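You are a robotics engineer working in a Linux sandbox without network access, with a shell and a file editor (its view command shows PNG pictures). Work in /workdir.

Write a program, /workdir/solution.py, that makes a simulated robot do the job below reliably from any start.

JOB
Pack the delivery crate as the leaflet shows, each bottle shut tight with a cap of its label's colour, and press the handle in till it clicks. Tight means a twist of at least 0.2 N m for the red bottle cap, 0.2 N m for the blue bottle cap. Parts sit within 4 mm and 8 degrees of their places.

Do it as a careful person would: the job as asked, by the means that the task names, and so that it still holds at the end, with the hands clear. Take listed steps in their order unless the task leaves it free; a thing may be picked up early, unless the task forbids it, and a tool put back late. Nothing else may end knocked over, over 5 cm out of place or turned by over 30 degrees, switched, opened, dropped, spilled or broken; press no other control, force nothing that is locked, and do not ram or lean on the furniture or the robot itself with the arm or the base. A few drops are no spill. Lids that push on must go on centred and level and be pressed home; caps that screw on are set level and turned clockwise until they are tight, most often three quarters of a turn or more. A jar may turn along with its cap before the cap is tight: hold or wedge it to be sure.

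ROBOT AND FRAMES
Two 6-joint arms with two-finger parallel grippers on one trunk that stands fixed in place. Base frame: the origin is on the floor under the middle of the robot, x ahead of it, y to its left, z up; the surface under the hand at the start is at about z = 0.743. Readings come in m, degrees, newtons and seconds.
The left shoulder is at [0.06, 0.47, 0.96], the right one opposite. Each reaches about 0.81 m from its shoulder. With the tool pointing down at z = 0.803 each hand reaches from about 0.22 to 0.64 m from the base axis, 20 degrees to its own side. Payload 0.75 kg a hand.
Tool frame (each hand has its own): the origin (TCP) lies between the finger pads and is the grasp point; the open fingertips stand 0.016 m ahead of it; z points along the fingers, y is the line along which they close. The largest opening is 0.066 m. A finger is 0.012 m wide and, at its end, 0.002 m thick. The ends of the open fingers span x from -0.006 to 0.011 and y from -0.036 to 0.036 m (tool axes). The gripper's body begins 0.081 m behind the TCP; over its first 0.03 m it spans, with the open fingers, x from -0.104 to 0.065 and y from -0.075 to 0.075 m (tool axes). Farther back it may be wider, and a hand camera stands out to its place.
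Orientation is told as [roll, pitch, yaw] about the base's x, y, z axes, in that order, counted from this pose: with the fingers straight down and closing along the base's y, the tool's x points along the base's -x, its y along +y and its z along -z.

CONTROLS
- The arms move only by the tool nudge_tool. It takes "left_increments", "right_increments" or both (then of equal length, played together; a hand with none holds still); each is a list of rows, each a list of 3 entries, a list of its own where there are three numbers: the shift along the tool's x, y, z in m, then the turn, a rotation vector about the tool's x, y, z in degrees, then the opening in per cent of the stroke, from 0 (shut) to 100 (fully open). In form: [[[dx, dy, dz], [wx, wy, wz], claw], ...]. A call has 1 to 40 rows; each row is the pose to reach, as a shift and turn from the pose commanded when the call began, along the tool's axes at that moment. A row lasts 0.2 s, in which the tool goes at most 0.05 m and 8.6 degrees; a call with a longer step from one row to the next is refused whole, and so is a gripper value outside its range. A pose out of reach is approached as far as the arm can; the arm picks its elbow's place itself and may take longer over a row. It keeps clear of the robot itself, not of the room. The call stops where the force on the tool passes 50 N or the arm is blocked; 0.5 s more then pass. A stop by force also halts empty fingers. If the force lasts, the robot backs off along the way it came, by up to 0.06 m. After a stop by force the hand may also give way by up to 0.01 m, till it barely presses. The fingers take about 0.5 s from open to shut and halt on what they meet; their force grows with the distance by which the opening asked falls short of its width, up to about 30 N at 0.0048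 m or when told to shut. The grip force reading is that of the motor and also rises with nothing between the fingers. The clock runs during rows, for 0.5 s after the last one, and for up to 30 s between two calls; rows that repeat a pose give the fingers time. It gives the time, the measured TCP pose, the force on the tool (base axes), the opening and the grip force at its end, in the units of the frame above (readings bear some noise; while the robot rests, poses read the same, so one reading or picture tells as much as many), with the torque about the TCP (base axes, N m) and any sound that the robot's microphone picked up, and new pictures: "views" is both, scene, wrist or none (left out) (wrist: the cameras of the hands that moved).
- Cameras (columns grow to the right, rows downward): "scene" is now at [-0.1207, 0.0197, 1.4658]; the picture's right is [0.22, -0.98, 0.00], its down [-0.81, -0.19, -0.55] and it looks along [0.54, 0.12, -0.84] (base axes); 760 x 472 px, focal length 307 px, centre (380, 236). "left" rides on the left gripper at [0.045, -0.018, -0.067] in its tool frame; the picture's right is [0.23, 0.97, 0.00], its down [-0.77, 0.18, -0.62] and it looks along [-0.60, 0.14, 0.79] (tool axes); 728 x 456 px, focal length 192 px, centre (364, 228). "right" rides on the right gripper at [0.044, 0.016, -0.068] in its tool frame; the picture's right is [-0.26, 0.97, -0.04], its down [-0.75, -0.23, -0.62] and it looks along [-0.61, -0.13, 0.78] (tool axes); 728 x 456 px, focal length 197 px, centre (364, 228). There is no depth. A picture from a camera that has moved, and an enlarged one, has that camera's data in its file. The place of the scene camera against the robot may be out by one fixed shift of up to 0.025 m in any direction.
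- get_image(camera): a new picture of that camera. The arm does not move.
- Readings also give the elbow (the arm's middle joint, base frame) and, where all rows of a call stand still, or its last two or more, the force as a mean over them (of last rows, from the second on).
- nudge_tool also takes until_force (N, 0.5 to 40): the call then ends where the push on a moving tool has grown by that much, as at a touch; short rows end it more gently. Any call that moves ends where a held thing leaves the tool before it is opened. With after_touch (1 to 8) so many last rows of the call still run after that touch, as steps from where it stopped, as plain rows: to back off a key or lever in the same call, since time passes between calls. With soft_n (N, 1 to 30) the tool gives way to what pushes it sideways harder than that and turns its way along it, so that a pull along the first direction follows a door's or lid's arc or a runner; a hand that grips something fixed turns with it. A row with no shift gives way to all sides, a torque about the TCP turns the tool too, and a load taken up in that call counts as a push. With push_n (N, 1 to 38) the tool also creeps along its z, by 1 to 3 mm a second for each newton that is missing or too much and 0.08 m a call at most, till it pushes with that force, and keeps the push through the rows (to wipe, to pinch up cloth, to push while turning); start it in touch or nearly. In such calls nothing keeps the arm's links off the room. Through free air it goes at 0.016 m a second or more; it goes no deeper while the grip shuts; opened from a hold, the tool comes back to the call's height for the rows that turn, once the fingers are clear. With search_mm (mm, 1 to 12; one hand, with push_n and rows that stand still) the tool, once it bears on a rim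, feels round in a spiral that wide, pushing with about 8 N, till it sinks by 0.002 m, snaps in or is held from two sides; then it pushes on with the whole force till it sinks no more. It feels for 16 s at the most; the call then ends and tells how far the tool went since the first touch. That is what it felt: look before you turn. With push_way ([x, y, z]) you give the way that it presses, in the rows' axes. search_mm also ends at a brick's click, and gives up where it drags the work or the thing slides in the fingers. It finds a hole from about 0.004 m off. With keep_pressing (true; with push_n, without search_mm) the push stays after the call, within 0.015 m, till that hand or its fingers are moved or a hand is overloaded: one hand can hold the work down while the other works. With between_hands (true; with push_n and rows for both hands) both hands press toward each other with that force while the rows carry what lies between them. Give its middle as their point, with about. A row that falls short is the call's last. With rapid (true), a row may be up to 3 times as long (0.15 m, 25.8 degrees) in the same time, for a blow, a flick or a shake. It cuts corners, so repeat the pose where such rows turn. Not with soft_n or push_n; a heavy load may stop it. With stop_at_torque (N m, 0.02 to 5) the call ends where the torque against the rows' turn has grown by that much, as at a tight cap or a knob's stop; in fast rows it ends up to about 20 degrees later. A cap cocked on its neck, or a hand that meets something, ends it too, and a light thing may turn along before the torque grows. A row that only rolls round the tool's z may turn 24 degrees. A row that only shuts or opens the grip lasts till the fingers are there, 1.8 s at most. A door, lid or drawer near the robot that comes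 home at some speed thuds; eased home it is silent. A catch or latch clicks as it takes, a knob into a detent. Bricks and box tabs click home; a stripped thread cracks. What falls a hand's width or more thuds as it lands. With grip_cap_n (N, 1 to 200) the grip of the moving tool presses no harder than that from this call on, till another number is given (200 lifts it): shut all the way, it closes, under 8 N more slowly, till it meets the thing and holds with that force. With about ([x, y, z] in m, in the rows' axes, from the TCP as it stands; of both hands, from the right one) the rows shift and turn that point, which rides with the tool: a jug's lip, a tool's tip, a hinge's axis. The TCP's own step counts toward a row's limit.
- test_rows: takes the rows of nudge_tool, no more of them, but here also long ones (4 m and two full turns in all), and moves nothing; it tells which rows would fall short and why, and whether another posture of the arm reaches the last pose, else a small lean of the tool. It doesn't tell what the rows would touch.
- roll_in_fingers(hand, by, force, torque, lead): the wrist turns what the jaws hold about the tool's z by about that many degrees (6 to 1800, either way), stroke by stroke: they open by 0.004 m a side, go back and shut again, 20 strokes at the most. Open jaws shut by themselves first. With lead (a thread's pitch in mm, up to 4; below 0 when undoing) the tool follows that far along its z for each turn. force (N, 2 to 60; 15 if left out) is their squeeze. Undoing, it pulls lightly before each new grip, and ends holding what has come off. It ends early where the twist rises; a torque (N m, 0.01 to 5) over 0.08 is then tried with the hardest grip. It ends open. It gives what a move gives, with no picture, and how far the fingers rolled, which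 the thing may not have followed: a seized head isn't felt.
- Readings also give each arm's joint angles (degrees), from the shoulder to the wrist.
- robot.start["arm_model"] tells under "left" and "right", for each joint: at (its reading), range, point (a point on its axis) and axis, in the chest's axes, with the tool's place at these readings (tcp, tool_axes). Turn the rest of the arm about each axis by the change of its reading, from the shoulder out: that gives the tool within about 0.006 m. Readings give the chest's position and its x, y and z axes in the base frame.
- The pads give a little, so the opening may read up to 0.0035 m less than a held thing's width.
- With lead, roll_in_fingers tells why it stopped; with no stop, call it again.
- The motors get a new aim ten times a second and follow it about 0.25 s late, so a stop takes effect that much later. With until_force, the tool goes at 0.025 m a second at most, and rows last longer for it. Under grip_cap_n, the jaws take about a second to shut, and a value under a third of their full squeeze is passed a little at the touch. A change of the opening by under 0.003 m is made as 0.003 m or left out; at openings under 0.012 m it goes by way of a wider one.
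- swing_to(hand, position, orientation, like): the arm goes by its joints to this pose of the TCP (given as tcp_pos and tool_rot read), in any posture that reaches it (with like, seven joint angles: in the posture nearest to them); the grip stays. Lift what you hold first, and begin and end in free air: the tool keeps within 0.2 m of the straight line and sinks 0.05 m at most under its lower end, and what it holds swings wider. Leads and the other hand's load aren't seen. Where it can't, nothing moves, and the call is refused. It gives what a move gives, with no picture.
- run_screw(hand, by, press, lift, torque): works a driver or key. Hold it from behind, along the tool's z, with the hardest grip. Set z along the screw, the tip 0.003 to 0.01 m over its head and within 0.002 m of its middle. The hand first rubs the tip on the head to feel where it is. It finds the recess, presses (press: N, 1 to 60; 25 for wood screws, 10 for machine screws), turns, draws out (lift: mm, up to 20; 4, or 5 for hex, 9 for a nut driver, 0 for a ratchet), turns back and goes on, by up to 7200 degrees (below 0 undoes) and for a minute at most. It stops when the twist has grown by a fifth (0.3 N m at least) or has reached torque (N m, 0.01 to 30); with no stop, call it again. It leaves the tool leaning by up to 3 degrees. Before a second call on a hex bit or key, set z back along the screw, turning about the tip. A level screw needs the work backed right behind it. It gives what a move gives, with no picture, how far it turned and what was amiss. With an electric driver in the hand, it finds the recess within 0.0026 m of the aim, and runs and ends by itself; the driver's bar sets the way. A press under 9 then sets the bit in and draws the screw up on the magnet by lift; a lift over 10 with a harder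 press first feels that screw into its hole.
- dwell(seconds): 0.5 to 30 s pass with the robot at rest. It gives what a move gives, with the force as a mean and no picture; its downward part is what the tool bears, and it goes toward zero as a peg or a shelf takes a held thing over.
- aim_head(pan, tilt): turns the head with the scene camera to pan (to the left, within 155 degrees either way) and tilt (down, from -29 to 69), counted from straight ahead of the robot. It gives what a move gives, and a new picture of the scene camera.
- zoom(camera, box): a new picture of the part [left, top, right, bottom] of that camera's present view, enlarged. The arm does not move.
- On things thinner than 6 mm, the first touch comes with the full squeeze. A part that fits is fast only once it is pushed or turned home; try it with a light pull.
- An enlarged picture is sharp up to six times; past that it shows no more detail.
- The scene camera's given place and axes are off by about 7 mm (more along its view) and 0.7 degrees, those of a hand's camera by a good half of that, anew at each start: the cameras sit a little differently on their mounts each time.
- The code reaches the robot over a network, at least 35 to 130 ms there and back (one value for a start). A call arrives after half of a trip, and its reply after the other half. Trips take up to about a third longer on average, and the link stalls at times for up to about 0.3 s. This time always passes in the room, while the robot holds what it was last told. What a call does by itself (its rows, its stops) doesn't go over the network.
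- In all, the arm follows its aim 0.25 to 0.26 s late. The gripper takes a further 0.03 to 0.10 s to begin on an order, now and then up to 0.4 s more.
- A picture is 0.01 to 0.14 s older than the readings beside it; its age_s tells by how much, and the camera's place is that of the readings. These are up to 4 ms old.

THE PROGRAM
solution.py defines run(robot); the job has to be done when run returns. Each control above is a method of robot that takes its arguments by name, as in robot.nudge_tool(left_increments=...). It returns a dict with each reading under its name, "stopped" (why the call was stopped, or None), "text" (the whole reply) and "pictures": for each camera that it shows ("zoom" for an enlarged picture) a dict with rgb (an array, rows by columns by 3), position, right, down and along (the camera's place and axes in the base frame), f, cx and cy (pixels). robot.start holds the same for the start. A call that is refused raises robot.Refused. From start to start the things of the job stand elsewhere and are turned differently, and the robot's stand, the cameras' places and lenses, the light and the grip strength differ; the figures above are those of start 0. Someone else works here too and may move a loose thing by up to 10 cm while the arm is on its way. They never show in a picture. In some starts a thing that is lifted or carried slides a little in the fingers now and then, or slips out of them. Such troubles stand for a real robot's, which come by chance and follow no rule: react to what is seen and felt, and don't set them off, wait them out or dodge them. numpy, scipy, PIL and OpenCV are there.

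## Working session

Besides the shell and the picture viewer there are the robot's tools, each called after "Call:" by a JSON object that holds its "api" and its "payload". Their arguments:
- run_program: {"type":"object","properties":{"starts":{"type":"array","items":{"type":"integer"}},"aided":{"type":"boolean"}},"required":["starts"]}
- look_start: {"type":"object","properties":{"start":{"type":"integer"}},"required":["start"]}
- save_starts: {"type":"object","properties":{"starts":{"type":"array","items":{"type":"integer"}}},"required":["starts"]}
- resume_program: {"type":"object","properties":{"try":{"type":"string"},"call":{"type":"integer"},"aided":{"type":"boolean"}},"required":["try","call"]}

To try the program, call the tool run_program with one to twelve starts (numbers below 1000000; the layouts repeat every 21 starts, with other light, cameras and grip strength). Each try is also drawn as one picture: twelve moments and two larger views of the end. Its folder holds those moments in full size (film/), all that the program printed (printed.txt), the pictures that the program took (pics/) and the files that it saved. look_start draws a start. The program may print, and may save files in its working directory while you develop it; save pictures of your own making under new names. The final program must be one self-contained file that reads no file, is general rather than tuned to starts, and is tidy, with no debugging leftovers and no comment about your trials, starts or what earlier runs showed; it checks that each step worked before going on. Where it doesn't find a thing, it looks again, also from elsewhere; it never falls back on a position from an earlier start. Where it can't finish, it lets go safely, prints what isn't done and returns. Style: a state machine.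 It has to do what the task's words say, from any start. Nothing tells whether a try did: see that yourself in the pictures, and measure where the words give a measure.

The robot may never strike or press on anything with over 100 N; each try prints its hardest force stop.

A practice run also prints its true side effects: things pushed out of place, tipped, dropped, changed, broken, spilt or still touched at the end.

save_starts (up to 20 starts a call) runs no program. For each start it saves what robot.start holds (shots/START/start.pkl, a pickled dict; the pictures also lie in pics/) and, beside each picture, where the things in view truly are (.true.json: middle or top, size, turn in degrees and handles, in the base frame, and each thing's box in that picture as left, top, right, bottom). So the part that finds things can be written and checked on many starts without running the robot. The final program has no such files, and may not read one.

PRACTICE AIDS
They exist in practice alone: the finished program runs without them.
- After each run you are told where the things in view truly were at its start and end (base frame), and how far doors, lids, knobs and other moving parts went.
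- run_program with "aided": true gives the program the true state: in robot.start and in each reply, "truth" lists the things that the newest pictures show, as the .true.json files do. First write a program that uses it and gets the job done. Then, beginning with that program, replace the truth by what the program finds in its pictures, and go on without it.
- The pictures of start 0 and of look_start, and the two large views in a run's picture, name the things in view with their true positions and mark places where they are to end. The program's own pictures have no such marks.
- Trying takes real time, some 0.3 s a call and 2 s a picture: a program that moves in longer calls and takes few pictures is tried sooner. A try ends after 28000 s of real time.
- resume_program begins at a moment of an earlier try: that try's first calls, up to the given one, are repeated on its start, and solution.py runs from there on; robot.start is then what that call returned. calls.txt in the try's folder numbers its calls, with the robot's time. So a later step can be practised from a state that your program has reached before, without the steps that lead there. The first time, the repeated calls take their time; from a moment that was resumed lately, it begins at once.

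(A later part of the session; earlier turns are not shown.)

Call:
{"api": "run_program", "payload": {"starts": [9450,9451,9453,9455,9456,9459,9461,9466]}}

```text
start 9450: the program ran to its end; ended at 1149 s after 1059 calls; force stops 0; side effects: none; picture: runs/070_start9450/film.png
truly, at the start (base frame, m): long divider middle [0.394, 0.232, 0.775], turned -102.0 degrees; short divider middle [0.354, 0.241, 0.775], turned 78.0 degrees; ice pack middle [0.482, 0.37, 0.792], turned -169.0 degrees; short divider middle [0.314, 0.249, 0.775], turned -102.0 degrees; ice pack middle [0.618, 0.081, 0.792], turned -132.0 degrees; black coffee bottle middle [0.655, 0.202, 0.814], turned -157.0 degrees; black coffee bottle middle [0.603, 0.273, 0.814], turned -136.0 degrees; milk coffee bottle middle [0.663, -0.086, 0.814], turned 57.0 degrees; milk coffee bottle middle [0.534, -0.224, 0.814], turned 103.0 degrees; red bottle cap middle [0.541, 0.193, 0.752], turned -50.0 degrees; red bottle cap middle [0.357, 0.447, 0.752], turned -148.0 degrees; blue bottle cap middle [0.37, -0.092, 0.752], turned -2.0 degrees; blue bottle cap middle [0.345, -0.036, 0.752], turned -106.0 degrees; carrying handle middle [0.393, -0.231, 0.754], turned -95.0 degrees; slotted stand middle [0.354, 0.241, 0.754], turned -102.0 degrees; delivery crate middle [0.481, 0.056, 0.777], turned -91.0 degrees
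truly, at the end (base frame, m): long divider middle [0.481, 0.056, 0.779], turned -93.0 degrees; short divider middle [0.48, 0.039, 0.779], turned -2.0 degrees; ice pack middle [0.514, 0.055, 0.803], turned -92.0 degrees; short divider middle [0.481, 0.073, 0.779], turned 178.0 degrees; ice pack middle [0.449, 0.057, 0.803], turned -92.0 degrees; black coffee bottle middle [0.451, 0.106, 0.824], turned 174.0 degrees; black coffee bottle middle [0.515, 0.104, 0.824], turned 175.0 degrees; milk coffee bottle middle [0.447, 0.008, 0.824], turned 86.0 degrees; milk coffee bottle middle [0.511, 0.006, 0.824], turned 86.0 degrees; red bottle cap middle [0.515, 0.104, 0.889], turned -72.0 degrees; red bottle cap middle [0.451, 0.106, 0.889], turned -156.0 degrees; blue bottle cap middle [0.447, 0.008, 0.889], turned -115.0 degrees; blue bottle cap middle [0.511, 0.006, 0.889], turned 170.0 degrees; carrying handle middle [0.481, 0.056, 0.86], turned 87.0 degrees; blue drip filter middle [0.316, -0.397, 0.773], turned -96.0 degrees; red drip filter middle [0.436, -0.393, 0.773], turned -91.0 degrees
the blue cap is tight at 0.68 N m
the blue cap is tight at 0.70 N m
the red cap is tight at 0.60 N m
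the red cap is tight at 0.53 N m
bring: the right arm was stopped: stopped in row 5 (right hand): the held thing left the tool; the commanded pose is now the measured one
the handle has clicked in
the crate is packed

start 9451: the program ran to its end; ended at 1316 s after 1203 calls; force stops 0; side effects: none; picture: runs/070_start9451/film.png
truly, at the start (base frame, m): long divider middle [0.448, 0.368, 0.777], turned 105.0 degrees; short divider middle [0.406, 0.357, 0.777], turned 105.0 degrees; ice pack middle [0.597, -0.172, 0.795], turned 27.0 degrees; short divider middle [0.365, 0.346, 0.777], turned 105.0 degrees; ice pack middle [0.555, -0.292, 0.795], turned 161.0 degrees; black coffee bottle middle [0.671, 0.169, 0.818], turned 15.0 degrees; black coffee bottle middle [0.681, -0.125, 0.818], turned -81.0 degrees; milk coffee bottle middle [0.653, 0.02, 0.818], turned 153.0 degrees; milk coffee bottle middle [0.612, 0.342, 0.818], turned 130.0 degrees; red bottle cap middle [0.336, 0.034, 0.753], turned 28.0 degrees; red bottle cap middle [0.388, 0.236, 0.753], turned 63.0 degrees; blue bottle cap middle [0.289, -0.184, 0.753], turned -21.0 degrees; blue bottle cap middle [0.538, 0.219, 0.753], turned 165.0 degrees; carrying handle middle [0.425, -0.2, 0.754], turned -89.0 degrees; delivery crate middle [0.482, 0.066, 0.779], turned -78.0 degrees; slotted stand middle [0.406, 0.357, 0.754], turned -75.0 degrees
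truly, at the end (base frame, m): long divider middle [0.482, 0.065, 0.781], turned 101.0 degrees; short divider middle [0.478, 0.083, 0.781], turned 12.0 degrees; ice pack middle [0.45, 0.059, 0.806], turned -79.0 degrees; short divider middle [0.486, 0.048, 0.781], turned 12.0 degrees; ice pack middle [0.514, 0.073, 0.806], turned 102.0 degrees; black coffee bottle middle [0.505, 0.122, 0.829], turned 9.0 degrees; black coffee bottle middle [0.439, 0.109, 0.829], turned -81.0 degrees; milk coffee bottle middle [0.459, 0.008, 0.829], turned -170.0 degrees; milk coffee bottle middle [0.526, 0.021, 0.829], turned 100.0 degrees; red bottle cap middle [0.505, 0.122, 0.897], turned -53.0 degrees; red bottle cap middle [0.439, 0.109, 0.897], turned -76.0 degrees; blue bottle cap middle [0.459, 0.008, 0.897], turned 138.0 degrees; blue bottle cap middle [0.526, 0.021, 0.897], turned 100.0 degrees; carrying handle middle [0.482, 0.065, 0.866], turned 102.0 degrees; blue drip filter middle [0.311, -0.398, 0.774], turned -112.0 degrees; red drip filter middle [0.463, -0.378, 0.774], turned -67.0 degrees
the blue cap is tight at 0.84 N m
the blue cap is tight at 0.82 N m
the red cap is tight at 0.53 N m
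the red cap is tight at 0.59 N m
the handle has clicked in
the crate is packed

start 9453: the program ran to its end; ended at 1165 s after 1024 calls; force stops 0; side effects: none; picture: runs/070_start9453/film.png
truly, at the start (base frame, m): long divider middle [0.355, 0.293, 0.77], turned 79.0 degrees; short divider middle [0.317, 0.301, 0.77], turned 79.0 degrees; ice pack middle [0.47, 0.313, 0.787], turned -149.0 degrees; short divider middle [0.278, 0.309, 0.77], turned -101.0 degrees; ice pack middle [0.527, 0.448, 0.787], turned 4.0 degrees; black coffee bottle middle [0.463, -0.052, 0.808], turned -69.0 degrees; black coffee bottle middle [0.615, -0.177, 0.808], turned 80.0 degrees; milk coffee bottle middle [0.309, 0.004, 0.808], turned -90.0 degrees; milk coffee bottle middle [0.595, 0.062, 0.808], turned 12.0 degrees; red bottle cap middle [0.246, -0.008, 0.748], turned -90.0 degrees; red bottle cap middle [0.252, 0.063, 0.748], turned -83.0 degrees; blue bottle cap middle [0.266, 0.194, 0.748], turned -89.0 degrees; blue bottle cap middle [0.406, 0.389, 0.748], turned -165.0 degrees; carrying handle middle [0.312, -0.161, 0.75], turned -92.0 degrees; slotted stand middle [0.317, 0.301, 0.75], turned -101.0 degrees; delivery crate middle [0.46, 0.152, 0.772], turned -43.0 degrees
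truly, at the end (base frame, m): short divider middle [0.475, 0.139, 0.774], turned -138.0 degrees; ice pack middle [0.486, 0.172, 0.797], turned -47.0 degrees; ice pack middle [0.441, 0.131, 0.797], turned 132.0 degrees; black coffee bottle middle [0.455, 0.207, 0.818], turned -139.0 degrees; black coffee bottle middle [0.409, 0.166, 0.818], turned 129.0 degrees; milk coffee bottle middle [0.518, 0.137, 0.818], turned -49.0 degrees; milk coffee bottle middle [0.473, 0.095, 0.818], turned 40.0 degrees; red bottle cap middle [0.409, 0.166, 0.881], turned -63.0 degrees; red bottle cap middle [0.455, 0.207, 0.881], turned -90.0 degrees; blue bottle cap middle [0.473, 0.095, 0.881], turned -33.0 degrees; blue bottle cap middle [0.518, 0.137, 0.881], turned 12.0 degrees; carrying handle middle [0.464, 0.151, 0.852], turned 133.0 degrees; red drip filter middle [0.388, -0.344, 0.771], turned -89.0 degrees; blue drip filter middle [0.248, -0.362, 0.771], turned -94.0 degrees; gold filter lid middle [0.3, -0.446, 0.754], turned -89.0 degrees; blue filter lid middle [0.413, -0.445, 0.754], turned -62.0 degrees
the blue cap is tight at 0.51 N m
the blue cap is tight at 0.47 N m
the red cap is tight at 0.54 N m
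the red cap is tight at 0.57 N m
the handle has clicked in
the crate is packed

start 9455: the program ran to its end; ended at 1140 s after 989 calls; force stops 0; side effects: none; picture: runs/070_start9455/film.png
truly, at the start (base frame, m): long divider middle [0.379, 0.267, 0.764], turned 85.0 degrees; short divider middle [0.337, 0.271, 0.764], turned 85.0 degrees; ice pack middle [0.59, 0.318, 0.782], turned -164.0 degrees; short divider middle [0.314, 0.27, 0.764], turned 88.0 degrees; ice pack middle [0.564, -0.221, 0.782], turned -56.0 degrees; black coffee bottle middle [0.585, 0.203, 0.804], turned 44.0 degrees; black coffee bottle middle [0.534, -0.327, 0.804], turned -178.0 degrees; milk coffee bottle middle [0.566, -0.117, 0.804], turned -174.0 degrees; milk coffee bottle middle [0.573, 0.016, 0.804], turned -156.0 degrees; red bottle cap middle [0.314, 0.109, 0.741], turned -34.0 degrees; red bottle cap middle [0.313, -0.03, 0.741], turned 25.0 degrees; blue bottle cap middle [0.488, 0.183, 0.741], turned 7.0 degrees; blue bottle cap middle [0.28, 0.155, 0.741], turned -165.0 degrees; carrying handle middle [0.326, -0.205, 0.742], turned -95.0 degrees; delivery crate middle [0.439, 0.031, 0.767], turned -95.0 degrees; slotted stand middle [0.337, 0.271, 0.742], turned -95.0 degrees
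truly, at the end (base frame, m): short divider middle [0.437, 0.014, 0.769], turned 174.0 degrees; ice pack middle [0.471, 0.028, 0.793], turned -97.0 degrees; ice pack middle [0.407, 0.035, 0.793], turned -96.0 degrees; black coffee bottle middle [0.476, 0.078, 0.815], turned -8.0 degrees; black coffee bottle middle [0.411, 0.084, 0.815], turned -99.0 degrees; milk coffee bottle middle [0.466, -0.022, 0.815], turned 172.0 degrees; milk coffee bottle middle [0.401, -0.016, 0.815], turned 171.0 degrees; red bottle cap middle [0.476, 0.078, 0.881], turned 2.0 degrees; red bottle cap middle [0.411, 0.084, 0.881], turned -37.0 degrees; blue bottle cap middle [0.466, -0.022, 0.881], turned -6.0 degrees; blue bottle cap middle [0.401, -0.016, 0.881], turned 47.0 degrees; carrying handle middle [0.439, 0.031, 0.851], turned 84.0 degrees; red drip filter middle [0.39, -0.404, 0.762], turned -72.0 degrees; blue drip filter middle [0.232, -0.365, 0.762], turned -120.0 degrees; slotted stand middle [0.333, 0.272, 0.742], turned -94.0 degrees; gold drip filter middle [0.494, -0.429, 0.762], turned -74.0 degrees
the blue cap is tight at 0.86 N m
the red cap is tight at 0.76 N m
the blue cap is tight at 0.61 N m
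the red cap is tight at 0.92 N m
the handle has clicked in
the crate is packed

start 9456: the program ran to its end; ended at 1155 s after 1048 calls; force stops 0; side effects: none; picture: runs/070_start9456/film.png
truly, at the start (base frame, m): long divider middle [0.387, 0.356, 0.771], turned 93.0 degrees; short divider middle [0.328, 0.36, 0.776], turned 86.0 degrees; ice pack middle [0.493, 0.32, 0.793], turned 40.0 degrees; short divider middle [0.29, 0.363, 0.776], turned 86.0 degrees; ice pack middle [0.325, 0.065, 0.793], turned 100.0 degrees; black coffee bottle middle [0.437, 0.485, 0.813], turned 156.0 degrees; black coffee bottle middle [0.512, -0.068, 0.813], turned -90.0 degrees; milk coffee bottle middle [0.606, -0.104, 0.813], turned -138.0 degrees; milk coffee bottle middle [0.572, 0.047, 0.813], turned -161.0 degrees; red bottle cap middle [0.62, 0.227, 0.755], turned -71.0 degrees; red bottle cap middle [0.329, 0.019, 0.755], turned -78.0 degrees; blue bottle cap middle [0.291, 0.195, 0.755], turned 73.0 degrees; blue bottle cap middle [0.318, 0.119, 0.755], turned -116.0 degrees; carrying handle middle [0.325, -0.13, 0.756], turned -92.0 degrees; slotted stand middle [0.328, 0.36, 0.756], turned -94.0 degrees; delivery crate middle [0.462, 0.162, 0.778], turned -55.0 degrees
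truly, at the end (base frame, m): ice pack middle [0.487, 0.178, 0.802], turned 125.0 degrees; ice pack middle [0.438, 0.145, 0.802], turned 125.0 degrees; black coffee bottle middle [0.461, 0.216, 0.822], turned 123.0 degrees; black coffee bottle middle [0.412, 0.182, 0.822], turned -148.0 degrees; milk coffee bottle middle [0.464, 0.107, 0.822], turned -147.0 degrees; milk coffee bottle middle [0.513, 0.141, 0.822], turned -147.0 degrees; red bottle cap middle [0.412, 0.182, 0.883], turned 152.0 degrees; red bottle cap middle [0.461, 0.216, 0.883], turned -168.0 degrees; blue bottle cap middle [0.464, 0.107, 0.883], turned 14.0 degrees; blue bottle cap middle [0.513, 0.141, 0.883], turned -161.0 degrees; carrying handle middle [0.462, 0.162, 0.856], turned 125.0 degrees; blue drip filter middle [0.275, -0.32, 0.778], turned -106.0 degrees; red drip filter middle [0.397, -0.295, 0.778], turned -104.0 degrees; gold filter lid middle [0.288, -0.437, 0.761], turned -126.0 degrees; slotted stand middle [0.325, 0.361, 0.756], turned -94.0 degrees; blue filter lid middle [0.413, -0.45, 0.761], turned -131.0 degrees
the blue cap is tight at 0.84 N m
the blue cap is tight at 0.67 N m
the red cap is tight at 0.80 N m
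the red cap is tight at 0.54 N m
grasp: the right arm was stopped: a row was out of reach
the handle has clicked in
the crate is packed

start 9459: the program ran to its end; ended at 1381 s after 1182 calls; force stops 0; side effects: none; picture: runs/070_start9459/film.png
truly, at the start (base frame, m): long divider middle [0.508, 0.28, 0.779], turned 110.0 degrees; short divider middle [0.486, 0.264, 0.779], turned 110.0 degrees; ice pack middle [0.616, -0.28, 0.796], turned 140.0 degrees; short divider middle [0.43, 0.252, 0.779], turned 110.0 degrees; ice pack middle [0.677, 0.131, 0.796], turned 12.0 degrees; black coffee bottle middle [0.633, 0.331, 0.818], turned -135.0 degrees; black coffee bottle middle [0.544, -0.205, 0.818], turned 70.0 degrees; milk coffee bottle middle [0.638, -0.018, 0.818], turned 159.0 degrees; milk coffee bottle middle [0.508, -0.352, 0.818], turned -94.0 degrees; red bottle cap middle [0.598, -0.133, 0.755], turned -120.0 degrees; red bottle cap middle [0.338, 0.014, 0.755], turned -139.0 degrees; blue bottle cap middle [0.326, -0.109, 0.755], turned 119.0 degrees; blue bottle cap middle [0.341, 0.094, 0.755], turned -101.0 degrees; carrying handle middle [0.377, -0.265, 0.757], turned -95.0 degrees; slotted stand middle [0.469, 0.266, 0.757], turned -70.0 degrees; delivery crate middle [0.494, 0.051, 0.781], turned -113.0 degrees
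truly, at the end (base frame, m): ice pack middle [0.525, 0.038, 0.806], turned 67.0 degrees; ice pack middle [0.465, 0.063, 0.806], turned 67.0 degrees; black coffee bottle middle [0.543, 0.083, 0.828], turned -115.0 degrees; black coffee bottle middle [0.484, 0.108, 0.828], turned 154.0 degrees; milk coffee bottle middle [0.446, 0.018, 0.828], turned 154.0 degrees; milk coffee bottle middle [0.505, -0.007, 0.828], turned -115.0 degrees; red bottle cap middle [0.484, 0.108, 0.893], turned 129.0 degrees; red bottle cap middle [0.543, 0.083, 0.893], turned -169.0 degrees; blue bottle cap middle [0.505, -0.007, 0.893], turned -32.0 degrees; blue bottle cap middle [0.446, 0.018, 0.893], turned -143.0 degrees; carrying handle middle [0.494, 0.051, 0.864], turned 67.0 degrees; blue drip filter middle [0.281, -0.432, 0.775], turned -113.0 degrees; red drip filter middle [0.409, -0.444, 0.775], turned -96.0 degrees; gold filter lid middle [0.289, -0.523, 0.761], turned -60.0 degrees; blue filter lid middle [0.411, -0.57, 0.761], turned -74.0 degrees; slotted stand middle [0.467, 0.265, 0.757], turned -70.0 degrees
the blue cap is tight at 0.56 N m
the red cap is tight at 0.69 N m
the blue cap is tight at 0.71 N m
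the red cap is tight at 0.95 N m
the handle has clicked in
the crate is packed

start 9461: the program ran to its end; ended at 1312 s after 1244 calls; force stops 0; side effects: none; picture: runs/070_start9461/film.png
truly, at the start (base frame, m): long divider middle [0.47, 0.171, 0.765], turned 28.0 degrees; short divider middle [0.452, 0.205, 0.765], turned 28.0 degrees; ice pack middle [0.595, 0.249, 0.781], turned 85.0 degrees; short divider middle [0.434, 0.24, 0.765], turned 28.0 degrees; ice pack middle [0.311, 0.005, 0.781], turned -17.0 degrees; black coffee bottle middle [0.489, -0.36, 0.802], turned -3.0 degrees; black coffee bottle middle [0.633, 0.38, 0.802], turned 111.0 degrees; milk coffee bottle middle [0.67, -0.048, 0.802], turned -117.0 degrees; milk coffee bottle middle [0.542, -0.245, 0.802], turned -110.0 degrees; red bottle cap middle [0.359, -0.007, 0.743], turned 35.0 degrees; red bottle cap middle [0.332, -0.078, 0.743], turned 19.0 degrees; blue bottle cap middle [0.542, 0.337, 0.743], turned 168.0 degrees; blue bottle cap middle [0.595, -0.173, 0.743], turned -141.0 degrees; carrying handle middle [0.379, -0.235, 0.744], turned -99.0 degrees; gold filter lid middle [0.297, -0.553, 0.749], turned -83.0 degrees; locking peg middle [0.253, -0.648, 0.744], turned -105.0 degrees
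truly, at the end (base frame, m): long divider middle [0.51, 0.015, 0.768], turned -84.0 degrees; short divider middle [0.512, -0.001, 0.768], turned 6.0 degrees; ice pack middle [0.48, 0.011, 0.791], turned 96.0 degrees; short divider middle [0.508, 0.031, 0.768], turned 6.0 degrees; ice pack middle [0.539, 0.018, 0.791], turned 97.0 degrees; black coffee bottle middle [0.474, 0.058, 0.811], turned 95.0 degrees; black coffee bottle middle [0.535, 0.065, 0.811], turned 94.0 degrees; milk coffee bottle middle [0.485, -0.034, 0.811], turned -177.0 degrees; milk coffee bottle middle [0.545, -0.028, 0.811], turned -85.0 degrees; red bottle cap middle [0.535, 0.065, 0.873], turned -47.0 degrees; red bottle cap middle [0.474, 0.058, 0.873], turned -108.0 degrees; blue bottle cap middle [0.485, -0.034, 0.873], turned -82.0 degrees; blue bottle cap middle [0.545, -0.028, 0.873], turned 105.0 degrees; carrying handle middle [0.51, 0.015, 0.845], turned 96.0 degrees; blue drip filter middle [0.285, -0.408, 0.767], turned -128.0 degrees; red drip filter middle [0.398, -0.415, 0.767], turned -71.0 degrees
the blue cap is tight at 0.60 N m
the red cap is tight at 0.63 N m
the blue cap is tight at 1.08 N m
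the red cap is tight at 0.80 N m
the handle has clicked in
the crate is packed

start 9466: the program ran to its end; ended at 1370 s after 1212 calls; force stops 0; side effects: none; picture: runs/070_start9466/film.png
truly, at the start (base frame, m): long divider middle [0.366, 0.328, 0.759], turned 82.0 degrees; short divider middle [0.312, 0.342, 0.765], turned 75.0 degrees; ice pack middle [0.53, 0.37, 0.781], turned -148.0 degrees; short divider middle [0.276, 0.352, 0.765], turned 75.0 degrees; ice pack middle [0.637, -0.189, 0.781], turned 33.0 degrees; black coffee bottle middle [0.431, 0.326, 0.8], turned -56.0 degrees; black coffee bottle middle [0.29, 0.076, 0.8], turned -90.0 degrees; milk coffee bottle middle [0.513, 0.489, 0.8], turned 2.0 degrees; milk coffee bottle middle [0.562, 0.187, 0.8], turned -110.0 degrees; red bottle cap middle [0.299, 0.212, 0.744], turned -68.0 degrees; red bottle cap middle [0.25, 0.159, 0.744], turned -160.0 degrees; blue bottle cap middle [0.283, 0.486, 0.744], turned 68.0 degrees; blue bottle cap middle [0.513, -0.242, 0.744], turned -13.0 degrees; carrying handle middle [0.401, -0.139, 0.745], turned -90.0 degrees; delivery crate middle [0.44, 0.157, 0.767], turned -80.0 degrees; slotted stand middle [0.312, 0.342, 0.745], turned -105.0 degrees
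truly, at the end (base frame, m): long divider middle [0.441, 0.157, 0.769], turned -81.0 degrees; short divider middle [0.443, 0.142, 0.769], turned -171.0 degrees; ice pack middle [0.47, 0.161, 0.79], turned -81.0 degrees; ice pack middle [0.412, 0.153, 0.79], turned -81.0 degrees; black coffee bottle middle [0.462, 0.206, 0.81], turned 8.0 degrees; black coffee bottle middle [0.406, 0.196, 0.81], turned 10.0 degrees; milk coffee bottle middle [0.477, 0.118, 0.81], turned -83.0 degrees; milk coffee bottle middle [0.419, 0.108, 0.81], turned -83.0 degrees; red bottle cap middle [0.406, 0.196, 0.869], turned 132.0 degrees; red bottle cap middle [0.462, 0.206, 0.869], turned 66.0 degrees; blue bottle cap middle [0.477, 0.118, 0.869], turned -9.0 degrees; blue bottle cap middle [0.419, 0.108, 0.869], turned -88.0 degrees; carrying handle middle [0.441, 0.157, 0.842], turned 99.0 degrees; blue drip filter middle [0.345, -0.31, 0.767], turned -98.0 degrees; gold filter lid middle [0.391, -0.411, 0.75], turned -59.0 degrees; slotted stand middle [0.308, 0.344, 0.745], turned -104.0 degrees
bring: the left arm was stopped: stopped in row 7 (left hand): the held thing left the tool; the commanded pose is now the measured one
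the blue cap is tight at 0.50 N m
the blue cap is tight at 0.58 N m
the red cap is tight at 0.56 N m
the red cap is tight at 0.58 N m
the handle has clicked in
the crate is packed
```

```bash
cd /workdir && export OMP_NUM_THREADS=1 && md5sum solution.py tmp/solution_ctx13a.py; cat tools/ends.py; python3 tools/ends.py tmp/s6.png 070_
```

```text
a2701113251b3221374c27dbb3000a0d  solution.py
a2701113251b3221374c27dbb3000a0d  tmp/solution_ctx13a.py
# last scene-camera zoom of each run
import sys,glob,cv2,json,numpy as np,os
out=sys.argv[1]; ims=[]
for d in sorted(x for p in sys.argv[2:] for x in glob.glob(f'/workdir/runs/{p}*')):
    z=sorted(glob.glob(d+'/pics/*_zoom.png'),key=lambda f:int(os.path.basename(f).split('_')[0]))
    def high(f):
        j=json.load(open(f[:-3]+'json')); p=j.get('position') or j.get('pos'); return p[2]>1.35
    f=next((f for f in z[::-1] if high(f)),z[-1])
    im=cv2.imread(f); s=480/im.shape[1]; im=cv2.resize(im,None,fx=s,fy=s,interpolation=cv2.INTER_AREA)
    im=cv2.copyMakeBorder(im,0,max(0,305-im.shape[0]),0,0,0)[:305]
    cv2.putText(im,d.split('start')[-1]+' '+os.path.basename(f),(3,16),0,0.6,(0,255,255),2); ims.append(im)
while len(ims)%3: ims.append(np.zeros_like(ims[0]))
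cv2.imwrite(out,np.vstack([np.hstack(ims[i:i+3]) for i in range(0,len(ims),3)]))
```

View /workdir/tmp/s6.png

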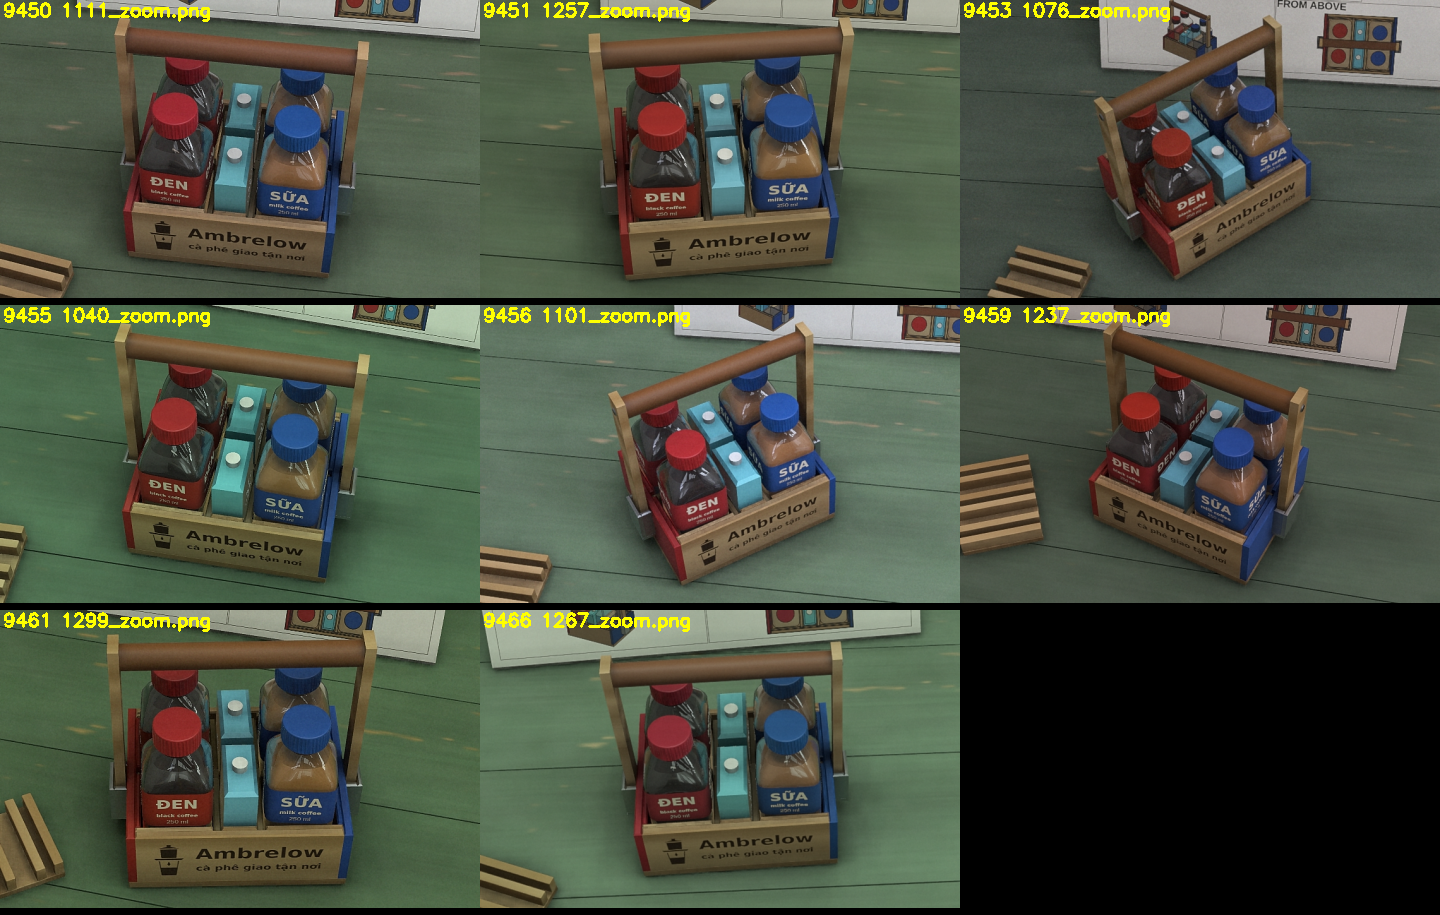

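```bash
cd /workdir && md5sum solution.py; for d in runs/070_*; do [ $d = runs/070_start9456 ] || rm -rf $d/pics; done; df -h . | tail -1
```

```text
a2701113251b3221374c27dbb3000a0d  solution.py
/dev/vda        252G   31G   51G  38% /
```

Call:
{"api": "run_program", "payload": {"starts": [9452,9454,9458,9464,9465,9469,9470,9462]}}

```text
start 9452: the program ran to its end; ended at 1147 s after 1022 calls; force stops 0; side effects: none; picture: runs/071_start9452/film.png
truly, at the start (base frame, m): long divider middle [0.355, 0.268, 0.769], turned 87.0 degrees; short divider middle [0.317, 0.271, 0.769], turned 87.0 degrees; ice pack middle [0.544, 0.387, 0.785], turned -99.0 degrees; short divider middle [0.279, 0.273, 0.769], turned 87.0 degrees; ice pack middle [0.642, 0.066, 0.785], turned -136.0 degrees; black coffee bottle middle [0.633, -0.105, 0.805], turned 142.0 degrees; black coffee bottle middle [0.595, -0.194, 0.805], turned 6.0 degrees; milk coffee bottle middle [0.441, 0.278, 0.805], turned 54.0 degrees; milk coffee bottle middle [0.604, 0.181, 0.805], turned -160.0 degrees; red bottle cap middle [0.615, 0.26, 0.748], turned 143.0 degrees; red bottle cap middle [0.302, 0.143, 0.748], turned 77.0 degrees; blue bottle cap middle [0.308, -0.097, 0.748], turned 83.0 degrees; blue bottle cap middle [0.585, 0.319, 0.748], turned 152.0 degrees; carrying handle middle [0.43, -0.118, 0.749], turned -80.0 degrees; delivery crate middle [0.491, 0.123, 0.771], turned -78.0 degrees; slotted stand middle [0.317, 0.271, 0.749], turned -93.0 degrees
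truly, at the end (base frame, m): short divider middle [0.494, 0.107, 0.773], turned 12.0 degrees; ice pack middle [0.521, 0.128, 0.795], turned -78.0 degrees; short divider middle [0.488, 0.138, 0.773], turned 12.0 degrees; ice pack middle [0.463, 0.116, 0.795], turned -78.0 degrees; black coffee bottle middle [0.453, 0.161, 0.815], turned -172.0 degrees; black coffee bottle middle [0.511, 0.173, 0.815], turned 9.0 degrees; milk coffee bottle middle [0.529, 0.084, 0.815], turned 100.0 degrees; milk coffee bottle middle [0.472, 0.071, 0.815], turned -168.0 degrees; red bottle cap middle [0.453, 0.161, 0.875], turned 30.0 degrees; red bottle cap middle [0.511, 0.173, 0.875], turned 57.0 degrees; blue bottle cap middle [0.472, 0.071, 0.875], turned 18.0 degrees; blue bottle cap middle [0.529, 0.084, 0.875], turned 42.0 degrees; carrying handle middle [0.491, 0.123, 0.848], turned -79.0 degrees; gold filter lid middle [0.397, -0.412, 0.754], turned -89.0 degrees; blue drip filter middle [0.381, -0.298, 0.769], turned -116.0 degrees; slotted stand middle [0.315, 0.271, 0.749], turned -93.0 degrees
the blue cap is tight at 0.64 N m
the blue cap is tight at 0.68 N m
the red cap is tight at 0.76 N m
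the red cap is tight at 0.50 N m
the handle has clicked in
the crate is packed

start 9454: the program ran to its end; ended at 1139 s after 1036 calls; force stops 0; side effects: none; picture: runs/071_start9454/film.png
truly, at the start (base frame, m): long divider middle [0.424, 0.323, 0.76], turned 70.0 degrees; short divider middle [0.388, 0.336, 0.76], turned 70.0 degrees; ice pack middle [0.502, 0.262, 0.776], turned 41.0 degrees; short divider middle [0.352, 0.349, 0.76], turned 70.0 degrees; ice pack middle [0.284, 0.052, 0.776], turned -94.0 degrees; black coffee bottle middle [0.608, 0.093, 0.796], turned -150.0 degrees; black coffee bottle middle [0.565, -0.094, 0.796], turned -27.0 degrees; milk coffee bottle middle [0.545, -0.251, 0.796], turned -129.0 degrees; milk coffee bottle middle [0.51, 0.376, 0.796], turned -178.0 degrees; red bottle cap middle [0.303, 0.003, 0.739], turned 6.0 degrees; red bottle cap middle [0.348, 0.098, 0.739], turned -20.0 degrees; blue bottle cap middle [0.358, 0.236, 0.739], turned -92.0 degrees; blue bottle cap middle [0.55, -0.017, 0.739], turned -2.0 degrees; carrying handle middle [0.383, -0.224, 0.74], turned -97.0 degrees; slotted stand middle [0.388, 0.336, 0.74], turned -110.0 degrees; delivery crate middle [0.463, 0.086, 0.762], turned -113.0 degrees
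truly, at the end (base frame, m): ice pack middle [0.491, 0.075, 0.786], turned 67.0 degrees; ice pack middle [0.436, 0.099, 0.786], turned -113.0 degrees; black coffee bottle middle [0.508, 0.117, 0.806], turned -115.0 degrees; black coffee bottle middle [0.453, 0.14, 0.806], turned -26.0 degrees; milk coffee bottle middle [0.417, 0.056, 0.806], turned -26.0 degrees; milk coffee bottle middle [0.472, 0.033, 0.806], turned 155.0 degrees; red bottle cap middle [0.508, 0.117, 0.866], turned -103.0 degrees; red bottle cap middle [0.453, 0.14, 0.866], turned 155.0 degrees; blue bottle cap middle [0.472, 0.033, 0.866], turned 40.0 degrees; blue bottle cap middle [0.417, 0.056, 0.866], turned -128.0 degrees; carrying handle middle [0.463, 0.087, 0.839], turned -113.0 degrees; red drip filter middle [0.383, -0.38, 0.758], turned -94.0 degrees; blue drip filter middle [0.259, -0.371, 0.758], turned -85.0 degrees; slotted stand middle [0.386, 0.337, 0.74], turned -109.0 degrees; gold filter lid middle [0.266, -0.471, 0.745], turned -88.0 degrees; blue filter lid middle [0.388, -0.491, 0.745], turned -87.0 degrees
the blue cap is tight at 0.57 N m
the red cap is tight at 0.61 N m
the blue cap is tight at 0.65 N m
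the red cap is tight at 0.61 N m
the handle has clicked in
the crate is packed

start 9458: the program ran to its end; ended at 1341 s after 1184 calls; force stops 0; side effects: none; picture: runs/071_start9458/film.png
truly, at the start (base frame, m): long divider middle [0.474, 0.322, 0.766], turned -110.0 degrees; short divider middle [0.435, 0.336, 0.766], turned 70.0 degrees; ice pack middle [0.686, 0.198, 0.784], turned -112.0 degrees; short divider middle [0.396, 0.35, 0.766], turned -110.0 degrees; ice pack middle [0.651, 0.297, 0.784], turned 4.0 degrees; black coffee bottle middle [0.655, -0.054, 0.806], turned 112.0 degrees; black coffee bottle middle [0.546, -0.164, 0.806], turned -92.0 degrees; milk coffee bottle middle [0.632, 0.035, 0.806], turned -133.0 degrees; milk coffee bottle middle [0.325, -0.023, 0.806], turned -104.0 degrees; red bottle cap middle [0.63, 0.152, 0.743], turned 143.0 degrees; red bottle cap middle [0.368, 0.163, 0.743], turned -96.0 degrees; blue bottle cap middle [0.283, -0.087, 0.743], turned -35.0 degrees; blue bottle cap middle [0.373, 0.074, 0.743], turned -50.0 degrees; carrying handle middle [0.391, -0.19, 0.744], turned -103.0 degrees; slotted stand middle [0.435, 0.336, 0.744], turned -110.0 degrees; delivery crate middle [0.496, 0.079, 0.768], turned -97.0 degrees
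truly, at the end (base frame, m): ice pack middle [0.528, 0.075, 0.794], turned -99.0 degrees; ice pack middle [0.463, 0.085, 0.794], turned 81.0 degrees; black coffee bottle middle [0.471, 0.135, 0.816], turned 78.0 degrees; black coffee bottle middle [0.534, 0.125, 0.816], turned -99.0 degrees; milk coffee bottle middle [0.455, 0.036, 0.816], turned 170.0 degrees; milk coffee bottle middle [0.519, 0.026, 0.816], turned -101.0 degrees; red bottle cap middle [0.471, 0.135, 0.882], turned -106.0 degrees; red bottle cap middle [0.534, 0.125, 0.882], turned 120.0 degrees; blue bottle cap middle [0.455, 0.036, 0.882], turned -104.0 degrees; blue bottle cap middle [0.519, 0.026, 0.882], turned -180.0 degrees; carrying handle middle [0.495, 0.081, 0.853], turned 81.0 degrees; blue drip filter middle [0.288, -0.349, 0.765], turned -114.0 degrees; red drip filter middle [0.421, -0.374, 0.765], turned -72.0 degrees; gold filter lid middle [0.269, -0.437, 0.748], turned -70.0 degrees; slotted stand middle [0.433, 0.337, 0.744], turned -110.0 degrees; blue filter lid middle [0.411, -0.502, 0.748], turned -69.0 degrees
bring: the left arm was stopped: stopped in row 5 (left hand): the held thing left the tool; the commanded pose is now the measured one
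the blue cap is tight at 0.61 N m
the blue cap is tight at 0.62 N m
the red cap is tight at 0.62 N m
the red cap is tight at 0.61 N m
the handle has clicked in
the crate is packed

start 9464: the program ran to its end; ended at 1177 s after 1049 calls; force stops 0; side effects: none; picture: runs/071_start9464/film.png
truly, at the start (base frame, m): long divider middle [0.319, 0.245, 0.77], turned 83.0 degrees; short divider middle [0.28, 0.234, 0.77], turned 84.0 degrees; ice pack middle [0.593, 0.1, 0.786], turned -151.0 degrees; short divider middle [0.243, 0.253, 0.77], turned 83.0 degrees; ice pack middle [0.608, 0.302, 0.786], turned 53.0 degrees; black coffee bottle middle [0.293, -0.002, 0.806], turned -28.0 degrees; black coffee bottle middle [0.55, -0.236, 0.806], turned -89.0 degrees; milk coffee bottle middle [0.536, -0.088, 0.806], turned -119.0 degrees; milk coffee bottle middle [0.389, 0.292, 0.806], turned -22.0 degrees; red bottle cap middle [0.299, 0.119, 0.748], turned 54.0 degrees; red bottle cap middle [0.224, 0.057, 0.748], turned -29.0 degrees; blue bottle cap middle [0.446, -0.084, 0.748], turned -51.0 degrees; blue bottle cap middle [0.558, 0.029, 0.748], turned 144.0 degrees; carrying handle middle [0.374, -0.216, 0.75], turned -92.0 degrees; slotted stand middle [0.281, 0.249, 0.75], turned -97.0 degrees; delivery crate middle [0.426, 0.086, 0.772], turned -86.0 degrees
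truly, at the end (base frame, m): long divider middle [0.425, 0.091, 0.774], turned -81.0 degrees; short divider middle [0.427, 0.076, 0.774], turned 9.0 degrees; ice pack middle [0.395, 0.087, 0.796], turned -82.0 degrees; short divider middle [0.422, 0.107, 0.774], turned -171.0 degrees; ice pack middle [0.455, 0.096, 0.796], turned 99.0 degrees; black coffee bottle middle [0.448, 0.14, 0.816], turned 9.0 degrees; black coffee bottle middle [0.388, 0.132, 0.816], turned 6.0 degrees; milk coffee bottle middle [0.403, 0.042, 0.816], turned -81.0 degrees; milk coffee bottle middle [0.461, 0.051, 0.816], turned -83.0 degrees; red bottle cap middle [0.448, 0.14, 0.877], turned 9.0 degrees; red bottle cap middle [0.388, 0.132, 0.877], turned -44.0 degrees; blue bottle cap middle [0.403, 0.042, 0.877], turned 146.0 degrees; blue bottle cap middle [0.461, 0.051, 0.877], turned -19.0 degrees; carrying handle middle [0.425, 0.091, 0.849], turned 98.0 degrees; red drip filter middle [0.401, -0.415, 0.77], turned -101.0 degrees; blue drip filter middle [0.267, -0.392, 0.77], turned -127.0 degrees
the blue cap is tight at 0.99 N m
the blue cap is tight at 1.27 N m
the red cap is tight at 0.96 N m
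the red cap is tight at 0.73 N m
the handle has clicked in
the crate is packed

start 9465: the program ran to its end; ended at 1372 s after 1224 calls; force stops 0; side effects: none; picture: runs/071_start9465/film.png
truly, at the start (base frame, m): long divider middle [0.41, 0.238, 0.761], turned 88.0 degrees; short divider middle [0.371, 0.239, 0.761], turned 88.0 degrees; ice pack middle [0.539, -0.347, 0.778], turned -9.0 degrees; short divider middle [0.35, 0.234, 0.761], turned 87.0 degrees; ice pack middle [0.627, 0.14, 0.778], turned -99.0 degrees; black coffee bottle middle [0.667, -0.078, 0.799], turned 154.0 degrees; black coffee bottle middle [0.541, 0.283, 0.799], turned -87.0 degrees; milk coffee bottle middle [0.544, -0.231, 0.799], turned 58.0 degrees; milk coffee bottle middle [0.386, -0.125, 0.799], turned -148.0 degrees; red bottle cap middle [0.564, 0.165, 0.739], turned -8.0 degrees; red bottle cap middle [0.336, 0.112, 0.739], turned 114.0 degrees; blue bottle cap middle [0.379, 0.034, 0.739], turned -123.0 degrees; blue bottle cap middle [0.327, -0.026, 0.739], turned 20.0 degrees; carrying handle middle [0.363, -0.281, 0.74], turned -96.0 degrees; delivery crate middle [0.516, 0.005, 0.763], turned -127.0 degrees; slotted stand middle [0.371, 0.239, 0.74], turned -92.0 degrees
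truly, at the end (base frame, m): ice pack middle [0.492, 0.023, 0.788], turned 53.0 degrees; ice pack middle [0.542, -0.014, 0.788], turned -127.0 degrees; black coffee bottle middle [0.52, 0.061, 0.809], turned 140.0 degrees; black coffee bottle middle [0.569, 0.024, 0.809], turned -39.0 degrees; milk coffee bottle middle [0.512, -0.052, 0.809], turned 51.0 degrees; milk coffee bottle middle [0.463, -0.015, 0.809], turned -129.0 degrees; red bottle cap middle [0.52, 0.061, 0.871], turned -168.0 degrees; red bottle cap middle [0.569, 0.024, 0.871], turned 57.0 degrees; blue bottle cap middle [0.463, -0.015, 0.871], turned 119.0 degrees; blue bottle cap middle [0.512, -0.052, 0.871], turned 139.0 degrees; carrying handle middle [0.516, 0.005, 0.843], turned 53.0 degrees; blue drip filter middle [0.31, -0.444, 0.762], turned -96.0 degrees; red drip filter middle [0.459, -0.468, 0.762], turned -104.0 degrees; gold filter lid middle [0.364, -0.539, 0.745], turned -112.0 degrees; slotted stand middle [0.369, 0.239, 0.74], turned -91.0 degrees; blue filter lid middle [0.434, -0.6, 0.745], turned -102.0 degrees
the red cap is tight at 0.73 N m
the red cap is tight at 0.65 N m
the blue cap is tight at 0.69 N m
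the blue cap is tight at 0.61 N m
the handle has clicked in
the crate is packed

start 9469: the program ran to its end; ended at 399 s after 292 calls; force stops 0; side effects: none; picture: runs/071_start9469/film.png
truly, at the start (base frame, m): long divider middle [0.505, 0.209, 0.773], turned -132.0 degrees; short divider middle [0.473, 0.238, 0.773], turned 48.0 degrees; ice pack middle [0.621, 0.016, 0.792], turned 31.0 degrees; short divider middle [0.442, 0.267, 0.773], turned 48.0 degrees; ice pack middle [0.601, -0.13, 0.792], turned 178.0 degrees; black coffee bottle middle [0.622, 0.194, 0.814], turned -117.0 degrees; black coffee bottle middle [0.514, -0.301, 0.814], turned 50.0 degrees; milk coffee bottle middle [0.656, -0.326, 0.814], turned -49.0 degrees; milk coffee bottle middle [0.693, 0.088, 0.814], turned -83.0 degrees; red bottle cap middle [0.304, -0.052, 0.749], turned 68.0 degrees; red bottle cap middle [0.282, 0.053, 0.749], turned 155.0 degrees; blue bottle cap middle [0.371, 0.142, 0.749], turned -7.0 degrees; blue bottle cap middle [0.235, -0.189, 0.749], turned -3.0 degrees; carrying handle middle [0.36, -0.279, 0.751], turned -104.0 degrees; gold drip filter middle [0.446, -0.479, 0.77], turned -128.0 degrees; red drip filter middle [0.32, -0.44, 0.77], turned -103.0 degrees
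truly, at the end (base frame, m): long divider middle [0.436, -0.04, 0.778], turned 85.0 degrees; short divider middle [0.434, -0.058, 0.778], turned -5.0 degrees; ice pack middle [0.651, -0.025, 0.769], turned 13.0 degrees; short divider middle [0.438, -0.021, 0.778], turned 175.0 degrees; ice pack middle [0.471, -0.042, 0.802], turned -95.0 degrees; black coffee bottle middle [0.622, 0.194, 0.814], turned -117.0 degrees; black coffee bottle middle [0.514, -0.301, 0.814], turned 50.0 degrees; milk coffee bottle middle [0.656, -0.326, 0.814], turned -49.0 degrees; milk coffee bottle middle [0.693, 0.088, 0.814], turned -83.0 degrees; red bottle cap middle [0.304, -0.052, 0.749], turned 68.0 degrees; red bottle cap middle [0.282, 0.053, 0.749], turned 155.0 degrees; blue bottle cap middle [0.371, 0.142, 0.749], turned -7.0 degrees; blue bottle cap middle [0.235, -0.189, 0.749], turned -3.0 degrees; carrying handle middle [0.36, -0.279, 0.751], turned -104.0 degrees; red drip filter middle [0.32, -0.44, 0.77], turned -103.0 degrees; blue drip filter middle [0.218, -0.416, 0.77], turned -103.0 degrees
bring: the left arm was stopped: stopped in row 7 (left hand): the held thing left the tool; the commanded pose is now the measured one
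plan: no hand can bring the ice pack
plan: no hand can bring the ice pack
plan: no hand can bring the ice pack
plan: no hand can bring the ice pack
plan: no hand can bring the ice pack
not done: ice pack, red bottle, red bottle, blue bottle, blue bottle, red cap, red cap, blue cap, blue cap, handle

start 9470: the program ran to its end; ended at 1212 s after 1075 calls; force stops 0; side effects: none; picture: runs/071_start9470/film.png
truly, at the start (base frame, m): long divider middle [0.475, 0.278, 0.762], turned 86.0 degrees; short divider middle [0.438, 0.281, 0.762], turned 86.0 degrees; ice pack middle [0.632, -0.346, 0.778], turned -88.0 degrees; short divider middle [0.4, 0.284, 0.762], turned 86.0 degrees; ice pack middle [0.712, 0.17, 0.778], turned 34.0 degrees; black coffee bottle middle [0.594, 0.364, 0.798], turned -125.0 degrees; black coffee bottle middle [0.677, -0.262, 0.798], turned -1.0 degrees; milk coffee bottle middle [0.357, -0.048, 0.798], turned 81.0 degrees; milk coffee bottle middle [0.597, -0.11, 0.798], turned -151.0 degrees; red bottle cap middle [0.314, 0.047, 0.741], turned 90.0 degrees; red bottle cap middle [0.608, 0.252, 0.741], turned -152.0 degrees; blue bottle cap middle [0.547, -0.204, 0.741], turned 83.0 degrees; blue bottle cap middle [0.356, 0.114, 0.741], turned -172.0 degrees; carrying handle middle [0.345, -0.208, 0.742], turned -95.0 degrees; slotted stand middle [0.438, 0.281, 0.742], turned -94.0 degrees; delivery crate middle [0.5, 0.073, 0.764], turned -92.0 degrees
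truly, at the end (base frame, m): long divider middle [0.501, 0.072, 0.766], turned 88.0 degrees; ice pack middle [0.472, 0.074, 0.787], turned 88.0 degrees; ice pack middle [0.53, 0.071, 0.787], turned 88.0 degrees; black coffee bottle middle [0.532, 0.117, 0.807], turned 176.0 degrees; black coffee bottle middle [0.473, 0.119, 0.807], turned 88.0 degrees; milk coffee bottle middle [0.528, 0.026, 0.807], turned 86.0 degrees; milk coffee bottle middle [0.469, 0.029, 0.807], turned -94.0 degrees; red bottle cap middle [0.532, 0.117, 0.867], turned 82.0 degrees; red bottle cap middle [0.473, 0.119, 0.867], turned 126.0 degrees; blue bottle cap middle [0.469, 0.029, 0.867], turned 74.0 degrees; blue bottle cap middle [0.528, 0.026, 0.867], turned 45.0 degrees; carrying handle middle [0.5, 0.073, 0.84], turned 88.0 degrees; red drip filter middle [0.378, -0.384, 0.76], turned -100.0 degrees; blue drip filter middle [0.275, -0.366, 0.76], turned -100.0 degrees; blue filter lid middle [0.347, -0.507, 0.747], turned -72.0 degrees; gold filter lid middle [0.232, -0.463, 0.747], turned -66.0 degrees
the blue cap is tight at 0.56 N m
the blue cap is tight at 0.58 N m
the red cap is tight at 0.57 N m
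the red cap is tight at 1.01 N m
the handle has clicked in
the crate is packed

start 9462: the program ran to its end; ended at 1238 s after 1097 calls; force stops 0; side effects: none; picture: runs/071_start9462/film.png
truly, at the start (base frame, m): long divider middle [0.374, 0.38, 0.776], turned 111.0 degrees; short divider middle [0.356, 0.368, 0.776], turned 114.0 degrees; ice pack middle [0.632, 0.024, 0.791], turned 63.0 degrees; short divider middle [0.323, 0.353, 0.776], turned 114.0 degrees; ice pack middle [0.475, 0.329, 0.791], turned -61.0 degrees; black coffee bottle middle [0.703, 0.23, 0.811], turned -156.0 degrees; black coffee bottle middle [0.367, 0.205, 0.811], turned 56.0 degrees; milk coffee bottle middle [0.544, 0.431, 0.811], turned -170.0 degrees; milk coffee bottle middle [0.659, -0.115, 0.811], turned -73.0 degrees; red bottle cap middle [0.447, -0.029, 0.755], turned 130.0 degrees; red bottle cap middle [0.404, 0.053, 0.755], turned -4.0 degrees; blue bottle cap middle [0.684, 0.096, 0.755], turned -81.0 degrees; blue bottle cap middle [0.367, 0.002, 0.755], turned -71.0 degrees; carrying handle middle [0.468, -0.17, 0.756], turned -83.0 degrees; slotted stand middle [0.356, 0.368, 0.756], turned -66.0 degrees; delivery crate middle [0.53, 0.194, 0.778], turned -116.0 degrees
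truly, at the end (base frame, m): long divider middle [0.5, 0.196, 0.779], turned 48.0 degrees; short divider middle [0.49, 0.185, 0.779], turned 138.0 degrees; ice pack middle [0.479, 0.215, 0.801], turned 48.0 degrees; short divider middle [0.51, 0.208, 0.779], turned 138.0 degrees; ice pack middle [0.522, 0.177, 0.801], turned -132.0 degrees; black coffee bottle middle [0.509, 0.248, 0.82], turned 135.0 degrees; black coffee bottle middle [0.552, 0.211, 0.82], turned 49.0 degrees; milk coffee bottle middle [0.492, 0.144, 0.82], turned 136.0 degrees; milk coffee bottle middle [0.449, 0.182, 0.82], turned -45.0 degrees; red bottle cap middle [0.509, 0.248, 0.879], turned -76.0 degrees; red bottle cap middle [0.552, 0.211, 0.879], turned -14.0 degrees; blue bottle cap middle [0.449, 0.182, 0.879], turned -78.0 degrees; blue bottle cap middle [0.492, 0.144, 0.879], turned -98.0 degrees; carrying handle middle [0.5, 0.196, 0.853], turned -132.0 degrees; slotted stand middle [0.354, 0.367, 0.756], turned -67.0 degrees; blue drip filter middle [0.449, -0.32, 0.775], turned -83.0 degrees
the blue cap is tight at 0.45 N m
the red cap is tight at 0.45 N m
bring: the left arm was stopped: stopped in row 8 (left hand): the held thing left the tool; the commanded pose is now the measured one
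the red cap is tight at 0.74 N m
the blue cap is tight at 0.52 N m
the handle has clicked in
the crate is packed
```

```bash
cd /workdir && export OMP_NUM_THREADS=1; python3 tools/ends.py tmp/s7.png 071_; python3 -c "
import cv2; im=cv2.imread('tmp/s7.png'); cv2.imwrite('tmp/s7.jpg',cv2.resize(im,None,fx=.8,fy=.8,interpolation=cv2.INTER_AREA))"; awk '$1>=225 {printf "%s:%s:%s ", $1,$2,substr($4,1,1)}' runs/071_start9469/calls.txt
```

```text
225:299.2:n 226:300.4:n 227:301.3:n 228:302.4:d 229:302.5:z 230:302.6:z 231:302.6:g 232:304.4:n 233:305.6:n 234:307.1:n 235:308.2:d 236:308.3:z 237:308.4:z 238:308.4:g 239:309.4:z 240:309.5:g 241:309.7:g 242:316.0:n 243:317.0:n 244:317.8:s 245:321.7:n 246:325.2:n 247:326.3:d 248:326.4:z 249:326.5:z 250:326.6:g 251:329.4:n 252:330.8:n 253:332.0:n 254:333.1:d 255:333.1:z 256:333.2:z 257:333.3:g 258:337.4:n 259:338.2:s 260:339.2:n 261:340.3:n 262:341.5:n 263:345.6:n 264:349.5:n 265:350.9:n 266:351.9:d 267:352.0:z 268:352.1:g 269:352.3:g 270:352.5:z 271:352.8:z 272:352.8:z 273:352.9:z 274:353.0:z 275:353.1:z 276:353.2:g 277:353.3:g 278:357.6:z 279:357.6:g 280:357.9:g 281:368.0:z 282:368.1:g 283:368.3:g 284:378.0:z 285:378.1:g 286:378.4:g 287:388.4:z 288:388.4:g 289:388.7:g 290:398.6:z 291:398.7:g 292:398.9:g 
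```

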